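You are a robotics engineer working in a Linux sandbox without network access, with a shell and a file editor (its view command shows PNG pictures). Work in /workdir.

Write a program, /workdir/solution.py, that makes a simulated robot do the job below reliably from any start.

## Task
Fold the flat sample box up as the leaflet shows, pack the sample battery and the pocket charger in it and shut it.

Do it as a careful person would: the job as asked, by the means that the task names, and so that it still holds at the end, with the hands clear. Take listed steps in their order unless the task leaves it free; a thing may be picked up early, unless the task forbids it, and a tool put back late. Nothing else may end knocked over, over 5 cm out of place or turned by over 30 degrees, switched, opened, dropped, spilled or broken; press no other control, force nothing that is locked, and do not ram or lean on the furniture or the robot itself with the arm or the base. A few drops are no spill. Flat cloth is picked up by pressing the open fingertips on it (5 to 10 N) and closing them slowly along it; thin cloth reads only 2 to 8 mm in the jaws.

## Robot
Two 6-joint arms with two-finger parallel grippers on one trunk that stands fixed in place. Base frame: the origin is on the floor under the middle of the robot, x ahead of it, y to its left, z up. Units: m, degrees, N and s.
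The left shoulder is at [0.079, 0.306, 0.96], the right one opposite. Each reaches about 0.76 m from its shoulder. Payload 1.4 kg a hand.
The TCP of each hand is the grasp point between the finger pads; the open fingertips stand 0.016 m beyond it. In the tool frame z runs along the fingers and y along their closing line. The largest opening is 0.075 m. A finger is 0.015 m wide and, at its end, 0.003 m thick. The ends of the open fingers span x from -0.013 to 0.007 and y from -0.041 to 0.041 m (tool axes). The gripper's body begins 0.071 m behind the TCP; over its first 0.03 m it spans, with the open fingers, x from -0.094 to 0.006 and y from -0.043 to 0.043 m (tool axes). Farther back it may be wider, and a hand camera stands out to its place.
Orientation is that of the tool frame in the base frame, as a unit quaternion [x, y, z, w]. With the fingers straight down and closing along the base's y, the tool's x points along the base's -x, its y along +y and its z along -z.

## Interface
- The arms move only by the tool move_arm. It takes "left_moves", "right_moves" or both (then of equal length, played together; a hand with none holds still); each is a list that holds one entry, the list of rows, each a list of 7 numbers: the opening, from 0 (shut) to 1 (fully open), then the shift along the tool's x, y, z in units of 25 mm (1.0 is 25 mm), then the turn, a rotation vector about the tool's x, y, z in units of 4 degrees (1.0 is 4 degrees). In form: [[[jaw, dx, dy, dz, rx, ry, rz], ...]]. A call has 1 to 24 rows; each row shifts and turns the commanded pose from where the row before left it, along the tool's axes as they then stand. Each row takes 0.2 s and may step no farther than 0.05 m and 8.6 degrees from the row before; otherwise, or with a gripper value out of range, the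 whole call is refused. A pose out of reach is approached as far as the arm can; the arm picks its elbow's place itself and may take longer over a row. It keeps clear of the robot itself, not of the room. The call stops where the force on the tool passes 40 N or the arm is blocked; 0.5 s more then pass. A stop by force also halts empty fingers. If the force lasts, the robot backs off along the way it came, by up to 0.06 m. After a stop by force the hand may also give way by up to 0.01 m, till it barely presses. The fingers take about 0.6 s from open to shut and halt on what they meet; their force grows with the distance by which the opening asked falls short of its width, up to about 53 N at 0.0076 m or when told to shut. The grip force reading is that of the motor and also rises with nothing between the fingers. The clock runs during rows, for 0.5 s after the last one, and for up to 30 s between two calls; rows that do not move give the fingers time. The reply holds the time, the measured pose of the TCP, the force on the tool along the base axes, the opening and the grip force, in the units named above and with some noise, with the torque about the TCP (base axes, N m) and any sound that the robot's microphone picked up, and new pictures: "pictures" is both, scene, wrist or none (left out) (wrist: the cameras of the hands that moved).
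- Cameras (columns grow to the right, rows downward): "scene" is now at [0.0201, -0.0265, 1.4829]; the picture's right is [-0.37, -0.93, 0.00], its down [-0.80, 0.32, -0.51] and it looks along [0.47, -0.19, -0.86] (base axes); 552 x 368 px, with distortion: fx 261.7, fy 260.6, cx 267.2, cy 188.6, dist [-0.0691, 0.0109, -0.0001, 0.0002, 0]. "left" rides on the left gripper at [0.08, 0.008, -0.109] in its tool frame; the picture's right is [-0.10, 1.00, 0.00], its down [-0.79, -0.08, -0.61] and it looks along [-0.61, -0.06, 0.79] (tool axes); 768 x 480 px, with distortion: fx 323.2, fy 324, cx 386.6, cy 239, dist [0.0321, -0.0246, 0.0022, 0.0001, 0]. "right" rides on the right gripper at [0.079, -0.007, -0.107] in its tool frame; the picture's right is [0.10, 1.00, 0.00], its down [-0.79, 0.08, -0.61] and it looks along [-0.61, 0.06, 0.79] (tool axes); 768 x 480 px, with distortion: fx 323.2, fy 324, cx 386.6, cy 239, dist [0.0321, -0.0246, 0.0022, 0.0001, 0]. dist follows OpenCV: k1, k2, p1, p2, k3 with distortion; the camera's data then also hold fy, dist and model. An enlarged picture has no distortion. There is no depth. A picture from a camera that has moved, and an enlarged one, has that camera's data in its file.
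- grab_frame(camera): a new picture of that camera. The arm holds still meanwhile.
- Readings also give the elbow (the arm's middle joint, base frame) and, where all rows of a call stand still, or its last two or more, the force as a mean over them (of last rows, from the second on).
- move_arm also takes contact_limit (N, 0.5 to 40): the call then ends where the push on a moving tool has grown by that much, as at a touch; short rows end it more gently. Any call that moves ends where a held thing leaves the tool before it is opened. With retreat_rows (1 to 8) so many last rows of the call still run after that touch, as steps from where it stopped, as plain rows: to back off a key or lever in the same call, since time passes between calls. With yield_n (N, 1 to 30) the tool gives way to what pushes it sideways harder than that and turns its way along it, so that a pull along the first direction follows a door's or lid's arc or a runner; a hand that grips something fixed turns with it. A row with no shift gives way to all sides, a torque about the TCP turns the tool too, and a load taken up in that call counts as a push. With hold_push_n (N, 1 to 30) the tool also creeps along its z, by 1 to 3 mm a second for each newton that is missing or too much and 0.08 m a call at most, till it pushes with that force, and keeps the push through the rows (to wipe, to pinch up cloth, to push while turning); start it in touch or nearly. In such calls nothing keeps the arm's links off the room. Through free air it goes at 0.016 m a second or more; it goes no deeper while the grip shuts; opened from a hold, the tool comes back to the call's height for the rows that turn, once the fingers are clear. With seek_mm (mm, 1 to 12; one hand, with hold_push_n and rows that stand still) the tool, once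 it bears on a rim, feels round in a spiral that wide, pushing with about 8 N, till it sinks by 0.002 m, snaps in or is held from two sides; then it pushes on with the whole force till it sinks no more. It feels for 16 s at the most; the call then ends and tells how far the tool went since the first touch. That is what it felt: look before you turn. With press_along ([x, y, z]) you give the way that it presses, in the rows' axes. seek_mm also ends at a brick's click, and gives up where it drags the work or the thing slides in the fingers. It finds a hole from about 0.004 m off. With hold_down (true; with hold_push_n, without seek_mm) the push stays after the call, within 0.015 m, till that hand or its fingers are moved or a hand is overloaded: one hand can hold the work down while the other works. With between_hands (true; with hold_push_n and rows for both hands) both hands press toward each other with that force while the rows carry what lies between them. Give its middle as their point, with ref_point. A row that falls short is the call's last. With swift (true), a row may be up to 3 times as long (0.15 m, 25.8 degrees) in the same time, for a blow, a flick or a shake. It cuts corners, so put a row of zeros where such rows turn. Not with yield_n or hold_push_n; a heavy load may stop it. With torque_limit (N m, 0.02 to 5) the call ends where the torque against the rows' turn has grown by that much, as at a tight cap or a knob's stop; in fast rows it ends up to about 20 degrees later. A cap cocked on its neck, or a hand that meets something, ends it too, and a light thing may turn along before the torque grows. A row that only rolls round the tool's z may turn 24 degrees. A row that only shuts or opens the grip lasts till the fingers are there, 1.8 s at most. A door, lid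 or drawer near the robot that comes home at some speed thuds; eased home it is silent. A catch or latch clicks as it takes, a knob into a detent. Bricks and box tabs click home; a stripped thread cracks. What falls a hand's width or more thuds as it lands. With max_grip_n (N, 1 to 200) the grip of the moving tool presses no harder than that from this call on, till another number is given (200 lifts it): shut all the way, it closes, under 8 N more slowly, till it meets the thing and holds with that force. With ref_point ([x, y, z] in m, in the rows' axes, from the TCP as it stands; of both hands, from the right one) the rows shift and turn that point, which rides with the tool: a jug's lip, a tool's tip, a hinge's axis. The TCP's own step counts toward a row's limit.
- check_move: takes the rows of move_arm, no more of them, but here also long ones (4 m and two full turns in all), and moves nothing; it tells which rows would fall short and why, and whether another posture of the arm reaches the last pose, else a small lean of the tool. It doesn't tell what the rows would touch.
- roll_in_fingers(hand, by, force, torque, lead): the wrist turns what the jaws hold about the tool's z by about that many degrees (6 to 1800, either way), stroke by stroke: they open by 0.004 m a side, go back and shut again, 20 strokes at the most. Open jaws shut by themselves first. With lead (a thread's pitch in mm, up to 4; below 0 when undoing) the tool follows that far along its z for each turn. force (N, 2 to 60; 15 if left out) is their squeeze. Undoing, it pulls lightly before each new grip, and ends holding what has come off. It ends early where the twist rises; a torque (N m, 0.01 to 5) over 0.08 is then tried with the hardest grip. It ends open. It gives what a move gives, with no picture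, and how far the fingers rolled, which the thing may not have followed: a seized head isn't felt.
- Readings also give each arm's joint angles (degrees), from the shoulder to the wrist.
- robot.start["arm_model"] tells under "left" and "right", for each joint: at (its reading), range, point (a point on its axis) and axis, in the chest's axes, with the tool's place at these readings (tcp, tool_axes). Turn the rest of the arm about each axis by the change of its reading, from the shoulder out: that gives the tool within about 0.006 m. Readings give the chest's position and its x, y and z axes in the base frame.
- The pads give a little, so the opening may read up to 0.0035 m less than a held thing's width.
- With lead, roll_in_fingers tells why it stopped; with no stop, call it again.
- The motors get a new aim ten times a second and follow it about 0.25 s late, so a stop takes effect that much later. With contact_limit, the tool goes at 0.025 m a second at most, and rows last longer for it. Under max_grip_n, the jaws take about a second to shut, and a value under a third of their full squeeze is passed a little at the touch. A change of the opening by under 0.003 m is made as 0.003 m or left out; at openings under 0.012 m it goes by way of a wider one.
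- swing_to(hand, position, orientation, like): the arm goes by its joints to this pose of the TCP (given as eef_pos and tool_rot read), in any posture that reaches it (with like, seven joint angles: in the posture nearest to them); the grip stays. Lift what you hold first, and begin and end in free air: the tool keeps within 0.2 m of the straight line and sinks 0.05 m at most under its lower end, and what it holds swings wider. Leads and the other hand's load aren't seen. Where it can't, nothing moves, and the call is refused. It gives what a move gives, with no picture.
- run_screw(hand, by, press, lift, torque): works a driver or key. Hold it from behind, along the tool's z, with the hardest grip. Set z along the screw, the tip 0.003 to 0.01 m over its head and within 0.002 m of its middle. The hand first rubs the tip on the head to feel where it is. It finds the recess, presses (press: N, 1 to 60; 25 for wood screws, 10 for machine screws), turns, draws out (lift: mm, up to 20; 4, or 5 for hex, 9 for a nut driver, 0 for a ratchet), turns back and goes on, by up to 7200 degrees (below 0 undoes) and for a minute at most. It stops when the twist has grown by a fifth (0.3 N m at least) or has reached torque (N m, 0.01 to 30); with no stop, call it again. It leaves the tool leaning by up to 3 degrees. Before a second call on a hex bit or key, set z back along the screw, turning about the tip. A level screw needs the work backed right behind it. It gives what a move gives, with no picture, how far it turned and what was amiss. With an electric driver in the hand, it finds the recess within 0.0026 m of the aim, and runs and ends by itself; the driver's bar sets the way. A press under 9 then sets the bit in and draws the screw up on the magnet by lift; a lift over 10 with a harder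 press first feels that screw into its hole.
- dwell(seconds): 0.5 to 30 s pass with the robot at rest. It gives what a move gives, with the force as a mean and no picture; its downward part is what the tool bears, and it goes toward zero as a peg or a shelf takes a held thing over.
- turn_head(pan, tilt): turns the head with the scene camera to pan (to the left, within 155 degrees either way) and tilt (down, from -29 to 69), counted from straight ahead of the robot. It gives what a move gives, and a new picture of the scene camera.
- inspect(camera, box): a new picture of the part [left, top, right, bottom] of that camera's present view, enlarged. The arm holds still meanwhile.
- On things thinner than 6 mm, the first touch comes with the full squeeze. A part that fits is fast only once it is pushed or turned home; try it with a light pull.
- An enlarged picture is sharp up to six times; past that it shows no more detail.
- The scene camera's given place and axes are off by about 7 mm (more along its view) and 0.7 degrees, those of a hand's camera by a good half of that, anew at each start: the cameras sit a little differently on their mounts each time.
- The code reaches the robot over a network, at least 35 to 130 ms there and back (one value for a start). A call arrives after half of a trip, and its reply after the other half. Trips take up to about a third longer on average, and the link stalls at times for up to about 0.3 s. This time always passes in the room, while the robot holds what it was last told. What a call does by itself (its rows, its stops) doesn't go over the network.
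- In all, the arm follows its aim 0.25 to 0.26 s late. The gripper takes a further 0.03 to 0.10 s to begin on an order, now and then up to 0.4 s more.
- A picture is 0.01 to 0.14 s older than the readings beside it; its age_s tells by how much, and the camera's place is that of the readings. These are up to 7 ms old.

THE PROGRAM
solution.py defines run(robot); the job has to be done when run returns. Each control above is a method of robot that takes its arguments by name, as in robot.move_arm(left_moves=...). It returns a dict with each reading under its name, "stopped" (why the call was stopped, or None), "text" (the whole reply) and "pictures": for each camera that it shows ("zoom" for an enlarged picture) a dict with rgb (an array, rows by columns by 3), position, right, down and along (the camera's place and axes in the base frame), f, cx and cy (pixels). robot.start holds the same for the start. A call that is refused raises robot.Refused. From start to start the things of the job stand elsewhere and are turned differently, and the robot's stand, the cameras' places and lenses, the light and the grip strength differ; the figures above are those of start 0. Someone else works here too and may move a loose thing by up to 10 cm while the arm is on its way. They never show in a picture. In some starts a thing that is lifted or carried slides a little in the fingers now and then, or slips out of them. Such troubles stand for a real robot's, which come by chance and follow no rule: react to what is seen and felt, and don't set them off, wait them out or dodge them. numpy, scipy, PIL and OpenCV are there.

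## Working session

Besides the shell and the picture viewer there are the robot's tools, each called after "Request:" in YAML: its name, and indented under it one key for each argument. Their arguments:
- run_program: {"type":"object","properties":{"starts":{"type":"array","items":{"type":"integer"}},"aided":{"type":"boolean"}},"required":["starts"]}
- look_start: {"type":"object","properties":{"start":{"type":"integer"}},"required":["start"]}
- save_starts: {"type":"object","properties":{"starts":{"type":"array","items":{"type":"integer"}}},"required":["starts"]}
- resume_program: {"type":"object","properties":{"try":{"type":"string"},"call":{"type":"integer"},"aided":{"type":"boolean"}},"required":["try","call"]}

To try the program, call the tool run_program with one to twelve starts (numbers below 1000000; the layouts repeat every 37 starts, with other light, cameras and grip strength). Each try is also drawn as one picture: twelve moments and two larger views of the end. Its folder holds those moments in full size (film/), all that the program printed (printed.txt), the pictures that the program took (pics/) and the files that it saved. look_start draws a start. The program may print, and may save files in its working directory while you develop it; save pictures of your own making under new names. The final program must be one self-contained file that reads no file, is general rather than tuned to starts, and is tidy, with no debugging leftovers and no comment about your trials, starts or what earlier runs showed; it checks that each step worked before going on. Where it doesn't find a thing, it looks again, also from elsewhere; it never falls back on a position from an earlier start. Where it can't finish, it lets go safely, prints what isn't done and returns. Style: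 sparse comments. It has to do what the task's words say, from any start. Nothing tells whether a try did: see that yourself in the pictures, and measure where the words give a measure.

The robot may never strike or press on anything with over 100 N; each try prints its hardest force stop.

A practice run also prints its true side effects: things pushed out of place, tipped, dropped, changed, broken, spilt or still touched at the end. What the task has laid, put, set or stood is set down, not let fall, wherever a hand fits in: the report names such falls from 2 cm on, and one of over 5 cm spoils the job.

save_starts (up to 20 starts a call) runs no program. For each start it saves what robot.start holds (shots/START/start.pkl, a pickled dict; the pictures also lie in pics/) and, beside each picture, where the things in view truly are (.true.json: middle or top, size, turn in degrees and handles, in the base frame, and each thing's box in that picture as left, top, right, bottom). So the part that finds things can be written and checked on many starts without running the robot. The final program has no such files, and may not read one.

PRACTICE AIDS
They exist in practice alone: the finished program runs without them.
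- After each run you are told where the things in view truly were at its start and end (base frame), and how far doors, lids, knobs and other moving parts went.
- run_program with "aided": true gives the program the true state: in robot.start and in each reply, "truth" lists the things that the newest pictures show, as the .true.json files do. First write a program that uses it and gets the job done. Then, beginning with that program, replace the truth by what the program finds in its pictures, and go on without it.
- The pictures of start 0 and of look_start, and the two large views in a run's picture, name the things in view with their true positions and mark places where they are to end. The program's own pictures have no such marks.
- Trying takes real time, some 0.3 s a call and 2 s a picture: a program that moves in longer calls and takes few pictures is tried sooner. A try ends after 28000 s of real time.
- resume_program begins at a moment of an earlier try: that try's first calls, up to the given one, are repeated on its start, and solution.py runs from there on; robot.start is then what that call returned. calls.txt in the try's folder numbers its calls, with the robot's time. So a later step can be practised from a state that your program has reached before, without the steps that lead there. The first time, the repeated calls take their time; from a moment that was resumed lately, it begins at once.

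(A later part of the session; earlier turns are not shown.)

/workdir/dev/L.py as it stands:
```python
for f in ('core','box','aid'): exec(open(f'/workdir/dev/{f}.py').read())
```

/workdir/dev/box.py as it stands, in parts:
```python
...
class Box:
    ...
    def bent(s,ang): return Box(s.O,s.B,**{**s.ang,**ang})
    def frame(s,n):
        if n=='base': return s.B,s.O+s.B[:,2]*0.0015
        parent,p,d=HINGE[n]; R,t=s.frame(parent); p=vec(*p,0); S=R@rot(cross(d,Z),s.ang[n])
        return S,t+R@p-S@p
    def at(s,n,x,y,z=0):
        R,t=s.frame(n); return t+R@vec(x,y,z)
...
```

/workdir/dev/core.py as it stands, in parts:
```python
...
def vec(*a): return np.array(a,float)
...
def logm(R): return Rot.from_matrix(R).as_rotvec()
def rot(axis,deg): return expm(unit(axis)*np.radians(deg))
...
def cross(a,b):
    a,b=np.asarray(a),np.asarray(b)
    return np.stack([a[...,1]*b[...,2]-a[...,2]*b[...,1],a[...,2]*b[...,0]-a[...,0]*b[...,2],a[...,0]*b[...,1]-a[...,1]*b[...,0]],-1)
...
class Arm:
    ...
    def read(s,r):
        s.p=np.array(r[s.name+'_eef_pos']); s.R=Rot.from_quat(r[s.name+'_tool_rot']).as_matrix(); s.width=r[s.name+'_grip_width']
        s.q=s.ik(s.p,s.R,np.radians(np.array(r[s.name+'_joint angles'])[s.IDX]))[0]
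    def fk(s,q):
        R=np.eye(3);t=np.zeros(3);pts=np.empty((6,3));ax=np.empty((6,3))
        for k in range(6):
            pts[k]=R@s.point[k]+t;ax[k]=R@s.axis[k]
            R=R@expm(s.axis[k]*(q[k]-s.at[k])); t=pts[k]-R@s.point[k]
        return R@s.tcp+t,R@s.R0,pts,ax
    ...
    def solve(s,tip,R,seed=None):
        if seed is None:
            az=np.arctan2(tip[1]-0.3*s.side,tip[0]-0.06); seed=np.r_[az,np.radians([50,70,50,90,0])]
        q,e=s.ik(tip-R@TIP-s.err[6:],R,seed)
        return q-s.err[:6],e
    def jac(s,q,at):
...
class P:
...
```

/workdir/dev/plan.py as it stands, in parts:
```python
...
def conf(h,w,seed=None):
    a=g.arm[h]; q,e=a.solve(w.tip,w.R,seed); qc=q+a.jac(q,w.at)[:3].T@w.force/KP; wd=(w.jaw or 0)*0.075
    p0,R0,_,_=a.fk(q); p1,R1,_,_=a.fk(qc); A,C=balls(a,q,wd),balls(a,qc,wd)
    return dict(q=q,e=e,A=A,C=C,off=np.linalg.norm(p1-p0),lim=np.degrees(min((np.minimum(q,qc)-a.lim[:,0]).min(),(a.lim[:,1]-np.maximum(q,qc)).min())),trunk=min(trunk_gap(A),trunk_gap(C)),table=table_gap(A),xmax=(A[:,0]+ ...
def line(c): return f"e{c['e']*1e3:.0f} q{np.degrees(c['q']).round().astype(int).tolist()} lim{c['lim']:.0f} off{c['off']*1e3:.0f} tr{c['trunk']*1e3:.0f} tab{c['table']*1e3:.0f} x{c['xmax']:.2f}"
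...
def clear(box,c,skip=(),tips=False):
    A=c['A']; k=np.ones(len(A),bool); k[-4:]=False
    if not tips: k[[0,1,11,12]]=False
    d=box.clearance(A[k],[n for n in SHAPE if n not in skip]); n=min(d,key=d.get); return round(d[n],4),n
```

```bash
cd /workdir
cat > dev/o12.py <<'EOF'
from plan import *
O=vec(0.386,-0.055,0.74);B=np.eye(3)
ang={k:90 for k in 'side+ side- fear+ fear- bear+ bear- front top inner'.split()}
def grip(box,sx,ph,lean,flare,turn=None):
    k='wing'+('+' if sx>0 else '-'); b=box.bent({k:ph}); F=box.bent({k:ph if turn is None else turn}).frame(k)[0]
    z=-F[:,1]; d=F[:,0]*sx; x=-d*flare; R=rot(cross(d,z),lean)@np.c_[x,cross(z,x),z]
    return b,P(b.at(k,0.118*sx,0.208),R,0.04)
for A in (56,75):
 box=Box(O,B,**ang,back=A-3,lid=3)
 for sx,lean,flare in ((1,0,1),(1,15,1),(-1,0,1),(-1,15,1),(-1,0,-1)):
  print(A,sx,lean,flare)
  for ph in (0,25,90,130,158):
    b,w=grip(box,sx,ph,lean,flare); p=conf('left',w); print('   ',ph,line(p),clear(b,p,('wing+' if sx>0 else 'wing-',),True))
EOF
cd dev; python3 o12.py | sed 's/np.float64//'
```

```text
56 1 0 1
    0 e0 q[12, 56, 54, 62, 57, 15] lim26 off0 tr251 tab162 x0.65 ((0.0282), 'flap')
    25 e0 q[15, 54, 53, 63, 57, -7] lim25 off0 tr251 tab179 x0.64 ((0.0283), 'lid')
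    90 e0 q[23, 36, 78, 51, 59, -63] lim37 off0 tr272 tab183 x0.52 ((0.0265), 'flap')
    130 e0 q[24, 25, 98, 41, 59, -102] lim16 off0 tr213 tab188 x0.52 ((0.0016), 'flap')
    158 e372 q[17, 14, 125, 30, 58, 118] lim0 off0 tr134 tab134 x0.45 ((-0.011), 'flap')
56 1 15 1
    0 e42 q[12, 84, 2, 88, 54, 5] lim0 off0 tr212 tab148 x0.68 ((0.0197), 'flap')
    25 e41 q[17, 81, 2, 88, 60, -14] lim0 off0 tr214 tab171 x0.66 ((0.0224), 'flap')
    90 e0 q[28, 43, 65, 63, 73, -60] lim25 off0 tr271 tab219 x0.52 ((0.0318), 'lid')
    130 e0 q[31, 22, 102, 36, 76, -94] lim24 off0 tr196 tab199 x0.50 ((0.019), 'flap')
    158 e410 q[22, 8, 140, 8, 70, 118] lim0 off0 tr114 tab115 x0.40 ((-0.014), 'flap')
56 -1 0 1
    0 e329 q[26, -19, 161, 22, 60, 118] lim0 off0 tr4 tab120 x0.29 ((0.0755), 'flap')
    25 e433 q[30, -23, 162, 23, 60, 118] lim0 off0 tr-13 tab124 x0.28 ((0.0827), 'flap')
    90 e0 q[35, 4, 123, 31, 63, -50] lim52 off0 tr112 tab183 x0.36 ((0.0265), 'flap')
    130 e0 q[28, 14, 114, 35, 60, -18] lim53 off0 tr112 tab188 x0.42 ((0.0016), 'flap')
    158 e0 q[22, 18, 113, 35, 59, 4] lim53 off0 tr109 tab177 x0.47 ((-0.011), 'flap')
56 -1 15 1
    0 e378 q[34, -27, 175, -2, 73, 118] lim0 off0 tr-17 tab97 x0.25 ((0.0964), 'lid')
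    25 e475 q[39, -32, 171, 13, 76, 118] lim0 off0 tr-14 tab109 x0.24 ((0.1072), 'flap')
    90 e0 q[42, 12, 111, 44, 76, -46] lim44 off0 tr112 tab219 x0.36 ((0.0318), 'lid')
    130 e0 q[31, 26, 96, 55, 66, -21] lim33 off0 tr147 tab199 x0.48 ((0.019), 'flap')
    158 e0 q[23, 32, 93, 58, 59, -4] lim30 off0 tr151 tab172 x0.52 ((-0.0063), 'flap')
56 -1 0 -1
    0 e0 q[23, 6, 132, 27, 59, 27] lim43 off0 tr83 tab162 x0.41 ((-0.0), 'flap')
    25 e0 q[22, 6, 133, 27, 59, 51] lim42 off0 tr98 tab150 x0.41 ((-0.0102), 'flap')
    90 e0 q[22, 4, 135, 26, 59, 116] lim2 off0 tr96 tab142 x0.40 ((-0.0085), 'flap')
    130 e133 q[21, 3, 138, 25, 59, 118] lim0 off0 tr87 tab138 x0.39 ((-0.0075), 'flap')
    158 e228 q[20, 2, 141, 24, 58, 118] lim0 off0 tr74 tab131 x0.38 ((0.0015), 'flap')
75 1 0 1
    0 e8 q[22, 61, 35, 77, 76, 23] lim11 off0 tr249 tab196 x0.59 ((0.0151), 'lid')
    25 e15 q[26, 76, 2, 88, 77, 2] lim0 off0 tr212 tab210 x0.60 ((0.0192), 'flap')
    90 e0 q[34, 54, 43, 75, 78, -55] lim13 off0 tr250 tab233 x0.52 ((0.0265), 'flap')
    130 e0 q[36, 37, 73, 61, 78, -93] lim25 off0 tr220 tab224 x0.52 ((0.0016), 'flap')
    158 e411 q[30, 16, 110, 46, 77, 118] lim0 off0 tr154 tab184 x0.42 ((-0.0075), 'flap')
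75 1 15 1
    0 e56 q[21, 75, 13, 88, 71, 18] lim0 off0 tr222 tab172 x0.64 ((0.0175), 'flap')
    25 e74 q[26, 67, 25, 79, 77, -1] lim9 off0 tr231 tab192 x0.62 ((0.0148), 'flap')
    90 e65 q[39, 64, 25, 83, 90, -51] lim5 off0 tr222 tab220 x0.52 ((0.0385), 'flap')
    130 e0 q[42, 38, 74, 59, 94, -87] lim29 off0 tr200 tab206 x0.50 ((0.019), 'flap')
    158 e434 q[36, 10, 123, 30, 90, 118] lim0 off0 tr131 tab168 x0.40 ((-0.0166), 'flap')
75 -1 0 1
    0 e382 q[44, -14, 143, 41, 79, 118] lim0 off0 tr2 tab175 x0.29 ((0.0789), 'flap')
    25 e481 q[47, -15, 143, 42, 79, 118] lim0 off0 tr3 tab177 x0.28 ((0.0835), 'flap')
    90 e0 q[49, 20, 98, 51, 80, -40] lim37 off0 tr114 tab233 x0.36 ((0.0265), 'flap')
    130 e0 q[41, 26, 91, 53, 79, -8] lim35 off0 tr148 tab224 x0.42 ((0.0016), 'flap')
    158 e0 q[36, 26, 92, 53, 78, 15] lim35 off0 tr144 tab214 x0.44 ((-0.011), 'flap')
75 -1 15 1
    0 e413 q[52, -22, 155, 26, 93, 118] lim0 off0 tr2 tab154 x0.24 ((0.105), 'lid')
    25 e513 q[55, -19, 149, 37, 94, 118] lim0 off0 tr-11 tab173 x0.24 ((0.1078), 'flap')
    90 e0 q[53, 32, 81, 67, 90, -37] lim21 off0 tr113 tab219 x0.36 ((0.0318), 'lid')
    130 e0 q[43, 42, 67, 76, 81, -9] lim12 off0 tr148 tab206 x0.43 ((0.019), 'flap')
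    158 e0 q[35, 42, 69, 75, 75, 10] lim13 off0 tr169 tab189 x0.51 ((-0.0064), 'flap')
75 -1 0 -1
    0 e0 q[39, 12, 113, 45, 78, 40] lim43 off0 tr99 tab200 x0.37 ((-0.0), 'flap')
    25 e0 q[38, 12, 114, 45, 78, 64] lim43 off0 tr100 tab194 x0.37 ((-0.0102), 'flap')
    90 e41 q[38, 10, 116, 44, 78, 118] lim0 off0 tr106 tab190 x0.36 ((-0.0066), 'flap')
    130 e179 q[37, 8, 120, 43, 78, 118] lim0 off0 tr99 tab187 x0.35 ((-0.0035), 'flap')
    158 e275 q[36, 4, 125, 42, 78, 118] lim0 off0 tr88 tab182 x0.35 ((-0.0011), 'flap')
```

```bash
cd /workdir && python3 - <<'EOF'
s=open('dev/core.py').read()
s=s.replace("""        if seed is None:
            az=np.arctan2(tip[1]-0.3*s.side,tip[0]-0.06); seed=np.r_[az,np.radians([50,70,50,90,0])]
""","""        if seed is None:
            az=np.arctan2(0.3-tip[1]*s.side,tip[0]-0.06); seed=np.r_[az,np.radians([35,90,35,90,0])]
            turn=logm(s.fk(seed)[1].T@R)[2]*(s.axis[5]@s.R0[:,2]); seed[5]=np.clip(turn,-1.9,1.9)
""")
open('dev/core.py','w').write(s)
s=open('dev/o12.py').read()
s=s[:s.index('for A in')]+'''O=vec(0.386,-0.065,0.74)
for sx,lean,way in ((1,0,((0,56),(90,62),(130,72),(155,78))),(1,8,((0,50),(45,52),(90,62),(130,72),(155,78))),(-1,0,((25,56),(35,56),(90,60),(155,56))),(-1,12,((25,56),(35,56),(90,60),(155,56)))):
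  print(sx,lean)
  for ph,A in way:
    box=Box(O,B,**ang,back=A-3,lid=3); b,w=grip(box,sx,ph,lean,1); p=conf('left',w); print('   ',ph,line(p),clear(b,p,('wing+' if sx>0 else 'wing-',),True))
print('flap')
for ph,A in ((0,56),(40,56),(80,45),(110,35),(120,35),(130,30)):
  for rock in (0,15):
    b=Box(O,B,**ang,back=A,flap=ph,**{'wing+':92,'wing-':92}); F=b.frame('flap')[0]; z=-F[:,1]; x=-F[:,0]
    p=conf('left',P(b.at('flap',0,0.275),np.c_[x,cross(z,x),z]@rot(Y,-rock),0.04)); print('   ',ph,A,rock,line(p),clear(b,p,('flap',),True))
'''
open('dev/o12.py','w').write(s)
EOF
cd dev; python3 o12.py | sed 's/np.float64//'
```

```text
1 0
    0 e0 q[13, 56, 54, 62, 57, 16] lim26 off0 tr251 tab162 x0.65 ((0.0282), 'flap')
    90 e0 q[28, 41, 69, 57, 65, -59] lim31 off0 tr273 tab202 x0.52 ((0.0265), 'flap')
    130 e0 q[35, 36, 76, 58, 75, -93] lim25 off0 tr220 tab221 x0.52 ((0.0016), 'flap')
    155 e0 q[38, 34, 79, 59, 81, -116] lim2 off0 tr191 tab217 x0.54 ((-0.0092), 'flap')
1 8
    0 e0 q[10, 73, 27, 82, 49, 7] lim6 off0 tr236 tab136 x0.67 ((0.0323), 'lid')
    45 e0 q[18, 61, 39, 75, 58, -27] lim13 off0 tr252 tab185 x0.64 ((0.0314), 'lid')
    90 e0 q[30, 45, 59, 65, 73, -58] lim23 off0 tr266 tab221 x0.52 ((0.0312), 'lid')
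    130 e0 q[39, 35, 77, 56, 84, -90] lim28 off0 tr209 tab219 x0.51 ((0.0106), 'flap')
    155 e0 q[41, 31, 86, 52, 88, -113] lim5 off0 tr177 tab204 x0.52 ((-0.0048), 'flap')
-1 0
    25 e0 q[40, -10, 143, 23, 65, -110] lim8 off0 tr53 tab179 x0.37 ((0.0283), 'lid')
    35 e0 q[41, -8, 140, 24, 65, -99] lim19 off0 tr64 tab185 x0.37 ((0.0281), 'lid')
    90 e0 q[40, 8, 117, 35, 67, -46] lim53 off0 tr113 tab196 x0.36 ((0.0265), 'flap')
    155 e0 q[24, 18, 112, 34, 59, 4] lim54 off0 tr109 tab179 x0.47 ((-0.0092), 'flap')
-1 12
    25 e0 q[50, -13, 147, 16, 81, -99] lim19 off0 tr44 tab180 x0.34 ((0.0321), 'lid')
    35 e0 q[50, -10, 142, 21, 81, -90] lim28 off0 tr55 tab188 x0.34 ((0.0319), 'lid')
    90 e0 q[45, 15, 107, 46, 77, -44] lim42 off0 tr112 tab225 x0.36 ((0.0315), 'lid')
    155 e0 q[25, 29, 96, 53, 59, -3] lim35 off0 tr143 tab180 x0.50 ((-0.0036), 'flap')
flap
    0 56 0 e0 q[12, 23, 95, 53, 57, 15] lim35 off0 tr187 tab220 x0.49 ((0.0285), 'lid')
    0 56 15 e0 q[13, 9, 114, 32, 62, 24] lim56 off0 tr149 tab223 x0.46 ((0.0283), 'lid')
    40 56 0 e0 q[31, 38, 65, 81, 95, 31] lim7 off0 tr210 tab248 x0.49 ((0.0276), 'lid')
    40 56 15 e0 q[34, 24, 85, 62, 103, 33] lim26 off0 tr169 tab261 x0.46 ((0.0274), 'lid')
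    80 45 0 e176 q[38, 58, 36, 88, 117, 44] lim0 off0 tr186 tab219 x0.53 ((0.0201), 'wing+')
    80 45 15 e0 q[42, 44, 68, 82, 126, 42] lim6 off0 tr131 tab199 x0.47 ((0.0269), 'lid')
    110 35 0 e235 q[41, 72, 25, 88, 128, 56] lim0 off0 tr167 tab143 x0.54 ((0.0128), 'wing+')
    110 35 15 e62 q[45, 63, 52, 88, 138, 53] lim0 off0 tr103 tab124 x0.49 ((0.0221), 'lid')
    120 35 0 e265 q[43, 73, 25, 84, 132, 65] lim4 off0 tr172 tab115 x0.54 ((0.0264), 'wing+')
    120 35 15 e222 q[47, 73, 32, 87, 142, 62] lim1 off0 tr135 tab92 x0.51 ((0.0117), 'wing+')
    130 30 0 e276 q[43, 76, 25, 84, 134, 69] lim4 off0 tr171 tab87 x0.55 ((0.022), 'wing+')
    130 30 15 e224 q[47, 75, 35, 86, 144, 65] lim2 off0 tr133 tab62 x0.51 ((0.0083), 'wing+')
```

```bash
cd /workdir && ls dev runs | head -100
```

```text
dev:
L.py
aid.py
an1.py
an10.py
an2.py
an3.py
an4.py
an5.py
an6.py
an7.py
an8.py
an9.py
box.py
cal_fit.pkl
core.py
dry.py
e1.py
e10.py
e11.py
e12.py
e13.py
e14.py
e15.py
e16.py
e17.py
e18.py
e2.py
e3.py
e4.py
e5.py
e6.py
e7.py
e8.py
e9.py
geo.py
lib0.py
lib1.py
meet.pkl
meetF.pkl
meetx.pkl
o1.py
o10.py
o11.py
o12.py
o2.py
o3.py
o4.py
o5.py
o6.py
o7.py
o8.py
o9.py
plan.py
rect.py
s1.py
sheet.py
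steps.py
sup.pkl
t1.py
vis0.py

runs:
002_start0
004_start5
005_start5
006_start11
007_start11
008_start11
009_start11
010_start11
011_start11
012_start11
013_start11
014_start11
015_start17
016_start17
017_start11
018_start11
019_start11
020_start11
021_start5
022_start5
023_start5
024_start5
025_start5
026_start5
027_start5
028_start5
029_start5
030_start5
031_start5
032_start5
033_start5
034_start5
035_start5
036_start5
037_start5
038_start5
```

```bash
cd /workdir && cat dev/core.py
```

```text
import numpy as np
import cv2
from scipy.ndimage import map_coordinates
from scipy.spatial.transform import Rotation as Rot
np.set_printoptions(precision=4,suppress=True,linewidth=200)
X,Y,Z=np.eye(3)
TABLE=0.74
DOWN=np.diag([-1.,1,-1])
KP=np.array([80,80,80,10,10,10.])
TIP=np.array([0,0,0.016])
HANDS=('left','right')
def vec(*a): return np.array(a,float)
def unit(v): return np.asarray(v,float)/np.linalg.norm(v)
def expm(v): return cv2.Rodrigues(np.asarray(v,float))[0]
def logm(R): return Rot.from_matrix(R).as_rotvec()
def rot(axis,deg): return expm(unit(axis)*np.radians(deg))
def sc(a): return np.sin(np.radians(a)),np.cos(np.radians(a))
def tool(az,tilt=0,roll=0): return rot(Z,az)@rot(Y,-tilt)@DOWN@rot(Z,roll)
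def cross(a,b):
    a,b=np.asarray(a),np.asarray(b)
    return np.stack([a[...,1]*b[...,2]-a[...,2]*b[...,1],a[...,2]*b[...,0]-a[...,0]*b[...,2],a[...,0]*b[...,1]-a[...,1]*b[...,0]],-1)
def project(pic,P):
    d=np.asarray(P,float)-pic['position']; z=np.maximum(d@pic['along'],1e-3); x=d@pic['right']/z; y=d@pic['down']/z
    k1,k2,p1,p2,k3=pic.get('dist',[0]*5); r=x*x+y*y; k=1+k1*r+k2*r*r+k3*r**3
    return np.stack([pic['cx']+pic['f']*(x*k+2*p1*x*y+p2*(r+2*x*x)),pic['cy']+pic.get('fy',pic['f'])*(y*k+p1*(r+2*y*y)+2*p2*x*y)],-1)
class Arm:
    IDX=[0,1,3,4,5,6]
    def __init__(s,start,name):
        m=start['arm_model'][name]; i=s.IDX; s.name=name; s.side=1 if name=='left' else -1
        chest=vec(0,0,0.96)
        s.at=np.radians(np.array(m['at'])[i]); s.axis=np.array([unit(a) for a in np.array(m['axis'])[i]])
        s.point=np.array(m['point'])[i]+chest; s.lim=np.radians(np.array(m['range'])[i])
        s.tcp=np.array(m['tcp'])+chest; s.R0=Rot.from_matrix(np.array(m['tool_axes']).T).as_matrix()
        s.err=np.zeros(9); s.cov=np.diag([.012,.012,.012,.04,.04,.015,.008,.008,.005])**2; s.eye=np.zeros(3)
        s.read(start); s.cmd=(s.p,s.R); s.jaw=min(1,s.width/0.075); s.aim=s.q
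    def read(s,r):
        s.p=np.array(r[s.name+'_eef_pos']); s.R=Rot.from_quat(r[s.name+'_tool_rot']).as_matrix(); s.width=r[s.name+'_grip_width']
        s.q=s.ik(s.p,s.R,np.radians(np.array(r[s.name+'_joint angles'])[s.IDX]))[0]
    def fk(s,q):
        R=np.eye(3);t=np.zeros(3);pts=np.empty((6,3));ax=np.empty((6,3))
        for k in range(6):
            pts[k]=R@s.point[k]+t;ax[k]=R@s.axis[k]
            R=R@expm(s.axis[k]*(q[k]-s.at[k])); t=pts[k]-R@s.point[k]
        return R@s.tcp+t,R@s.R0,pts,ax
    def ik(s,p,R,q,it=40):
        for _ in range(it):
            a,S,pts,ax=s.fk(q); e=np.r_[p-a,0.2*logm(R@S.T)]
            if e@e<1e-9: break
            J=np.r_[cross(ax,a-pts).T,0.2*ax.T]
            d=np.linalg.solve(J.T@J+1e-5*np.eye(6),J.T@e)
            q=np.clip(q+d*min(1,0.4/np.abs(d).max()),s.lim[:,0],s.lim[:,1])
        return q,np.linalg.norm(e)
    def real(s,q=None):
        p,R,pts,ax=s.fk((s.q if q is None else q)+s.err[:6])
        return p+R@TIP+s.err[6:],R
    def solve(s,tip,R,seed=None):
        if seed is None:
            az=np.arctan2(0.3-tip[1]*s.side,tip[0]-0.06); seed=np.r_[az,np.radians([35,90,35,90,0])]
            turn=logm(s.fk(seed)[1].T@R)[2]*(s.axis[5]@s.R0[:,2]); seed[5]=np.clip(turn,-1.9,1.9)
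        q,e=s.ik(tip-R@TIP-s.err[6:],R,seed)
        return q-s.err[:6],e
    def jac(s,q,at):
        a,S,pts,ax=s.fk(q+s.err[:6]); return np.r_[cross(ax,a+S@(TIP+at)-pts).T,ax.T]
    def felt(s,at=(0,0,0)):
        qc=s.ik(*s.cmd,s.q)[0]; w=1/vec(1,1,1,.12,.12,.12)
        return np.linalg.lstsq(s.jac(s.q,at)[:3].T*w[:,None],KP*(qc-s.q)*w,rcond=None)[0]
    def learn(s,tip,R,C):
        p,S=s.real(); H=np.c_[s.jac(s.q,np.zeros(3)),np.eye(6)[:,:3]]; e=np.r_[tip-p,logm(R@S.T)]
        G=s.cov@H.T@np.linalg.inv(H@s.cov@H.T+C+np.diag([.001]*3+[.007]*3)**2)
        s.err=s.err+G@e; s.cov=s.cov-G@H@s.cov
        return e
class P:
    def __init__(s,point,R,jaw=None,force=(0,0,0),at=(0,0,0)):
        s.at=np.asarray(at,float); s.tip=np.asarray(point,float)-R@s.at; s.R=R; s.jaw=jaw; s.force=np.asarray(force,float)
class Stop(Exception): pass
class Rig:
    def __init__(s,robot):
        s.robot=robot; s.last=robot.start; s.arm={h:Arm(robot.start,h) for h in HANDS}; s.things=np.zeros((1,3))
    def take(s,r):
        s.last=r
        for a in s.arm.values(): a.read(r)
        return r
    def rows(s,a,way,step,turn):
        p,R=a.cmd; out=[]
        for w in way:
            if isinstance(w,P):
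                a.aim,e=a.solve(w.tip,w.R,a.aim)
                if e>0.002: print('UNREACHABLE',a.name,e)
                q=a.aim+a.jac(a.aim,w.at)[:3].T@w.force/KP; jaw=w.jaw
            else: q,jaw=w; a.aim=q
            if jaw is not None: a.jaw=jaw
            t,S,_,_=a.fk(q); rv=logm(R.T@S)
            n=max(1,int(np.ceil(max(np.linalg.norm(t-p)/step,np.degrees(np.linalg.norm(rv))/turn)-1e-9)))
            for i in range(n):
                out.append([a.jaw,*(R.T@(t-p)/n/0.025),*(np.degrees(rv)/n/4)]); R=R@expm(rv/n)
            p,R=t,S
        a.cmd=(p,R)
        return out
    def go(s,left=None,right=None,step=0.04,turn=8,pictures=None,**kw):
        rows={h:s.rows(s.arm[h],w if isinstance(w,list) else [w],step,turn) for h,w in zip(HANDS,(left,right)) if w}
        n=max(map(len,rows.values()))
        for h in rows: rows[h]+=[[s.arm[h].jaw,0,0,0,0,0,0]]*(n-len(rows[h]))
        for i in range(0,n,24):
            a={h+'_moves':[[[float(v) for v in x] for x in r[i:i+24]]] for h,r in rows.items()}
            if pictures and i+24>=n: a['pictures']=pictures
            r=s.take(s.robot.move_arm(**a,**kw)); bad=False
            for h in rows:
                short=[k for k in r if k.startswith(h+' hand')]
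                if short or r['stopped']:
                    print('STOP',h,r['stopped'],[(k,r[k]) for k in short]); a=s.arm[h]; a.cmd=(a.p,a.R); a.aim=a.q; bad=True
            if bad: raise Stop
        return s.last
    def room(s,a,q,w,other):
        A=balls(a,q,w); hand=A[:56]
        d=np.sqrt(np.maximum((hand[:,None,:3]**2).sum(2)+(s.things**2).sum(1)-2*hand[:,:3]@s.things.T,0)).min(1)-hand[:,3]
        return min(gap(A,other)-0.008,trunk_gap(A),(A[:-4,2]-A[:-4,3]).min()-TABLE+0.005,d.min()+0.005)
    def route(s,a,q1,w,other):
        q0=a.aim; rng=np.random.default_rng(0); ends=[(a.real(q)[0],s.room(a,q,w,other)) for q in (q0,q1)]
        def shifted(q,d):
            p,R=a.real(q); return a.solve(p+d,R,q)[0]
        def slack(path,floor):
            worst=1
            for qa,qb in zip(path,path[1:]):
                for u in np.linspace(0,1,int(np.abs(qb-qa)@[.5,.5,.4,.25,.2,.1]/0.025)+3)[1:-1]:
                    q=qa+(qb-qa)*u; p=a.real(q)[0]
                    worst=min(worst,s.room(a,q,w,other)-min([0.025]+[c-0.002+0.15*np.linalg.norm(p-e) for e,c in ends]))
                    if worst<floor: return worst
            return worst
        def options():
            yield [q0,q1]
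            for up in (0.04,0.08,0.13,0.2):
                yield [q0,shifted((q0+q1)/2,Z*up),q1]
                yield [q0,shifted(q0,Z*up),shifted(q1,Z*up),q1]
            for _ in range(150):
                d=lambda:rng.normal(size=3)*0.04+vec(0,0.04*a.side,0.06); via=[shifted(q0,d()),shifted(q1,d())]
                if rng.random()<0.6: via.insert(1,np.clip(shifted((via[0]+via[1])/2,d())+rng.normal(size=6)*0.15,*a.lim.T))
                yield [q0,*via,q1]
        best=(-1,None)
        for path in options():
            c=slack(path,best[0])
            if c>best[0]: best=(c,path)
            if c>=0: break
        if best[0]<0: print('TIGHT ROUTE',a.name,best[0])
        return [qa+(qb-qa)*u for qa,qb in zip(best[1],best[1][1:]) for u in np.linspace(0,1,int(np.abs(qb-qa).max()/0.12)+2)[1:]]
    def travel(s,pictures=None,**goals):
        for h,w in goals.items():
            a=s.arm[h]; b=s.arm[HANDS[h=='left']]; q,e=a.solve(w.tip,w.R); jaw=a.jaw if w.jaw is None else w.jaw
            if e>0.002: print('UNREACHABLE',h,e)
            s.go(**{h:[(q,jaw) for q in s.route(a,q,max(jaw,a.jaw)*0.075,balls(b,b.aim,b.jaw*0.075))]},step=0.048,turn=8.5,pictures=pictures)
        return s.last
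FINGER=np.array([[0,1,-5,4],[-5,3,-15,6],[2,4,-28,5],[-20,4,-28,6],[0,8,-50,8],[-20,8,-50,9],[-40,8,-52,7],[-3,13,-75,11],[-30,13,-75,13],[-57,13,-75,13],[-84,13,-78,10]])/1e3
GUARD=np.array([[-9,22,-6,4],[-61,8,-30,3]])/1e3
PALM=np.array([[x,23,z,18] for x in (-74,-44,-14) for z in (-107,-135)]+[[-96,24,-77,5],[-7,40,-93,5],[-75,48,-93,4],[-45,4,-169,29],[-92,11,-128,4],[-26,18,-147,10],[30,0,-140,9],[50,8,-135,8],[88,3,-137,19]])/1e3
WRIST=np.array([[4,30,12,30],[14,41,-13,16],[1,11,-3,29],[-13,38,-12,20]])/1e3
LINK=np.array([[-17,-3,2,49],[-80,12,-78,20],[-66,-6,-62,39],[-11,15,-9,35],[19,0,6,47],[-74,0,-39,33]])/1e3
FOREARM=np.array([[-47,0,21,39],[-104,0,25,38],[-150,0,23,42],[-196,0,21,55]])/1e3
def balls(a,q,w=0.0):
    p,R,pts,ax=a.fk(q); t=p+R@TIP; f=unit(pts[3]-pts[2]); M=R*[1,-1,1]
    frame=lambda y,z:np.c_[cross(y,z),y,z]
    parts=((FINGER,t+R[:,1]*w/2,R),(FINGER,t-R[:,1]*w/2,M),(PALM,t,R),(PALM,t,M),(WRIST,pts[4],frame(ax[4],ax[5])),(LINK,pts[3],frame(ax[3],ax[4])),(FOREARM,pts[3],frame(ax[3],cross(f,ax[3]))),(GUARD,t+R[:,1]*w/2,R),(GUARD,t-R[:,1]*w/2,M))
    return np.concatenate([np.c_[o+b[:,:3]@S.T,b[:,3]] for b,o,S in parts])
def gap(A,B): return (np.linalg.norm(A[:,None,:3]-B[None,:,:3],axis=2)-A[:,3:]-B[:,3]).min()
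def trunk_gap(B):
    dx=B[:,0]-0.166;dz=B[:,2]-0.868
    return (np.hypot(np.maximum(dx,0),np.maximum(dz,0))+np.minimum(np.maximum(dx,dz),0)-B[:,3]).min()
def table_gap(B): return (B[22:-4,2]-TABLE-B[22:-4,3]).min()
```

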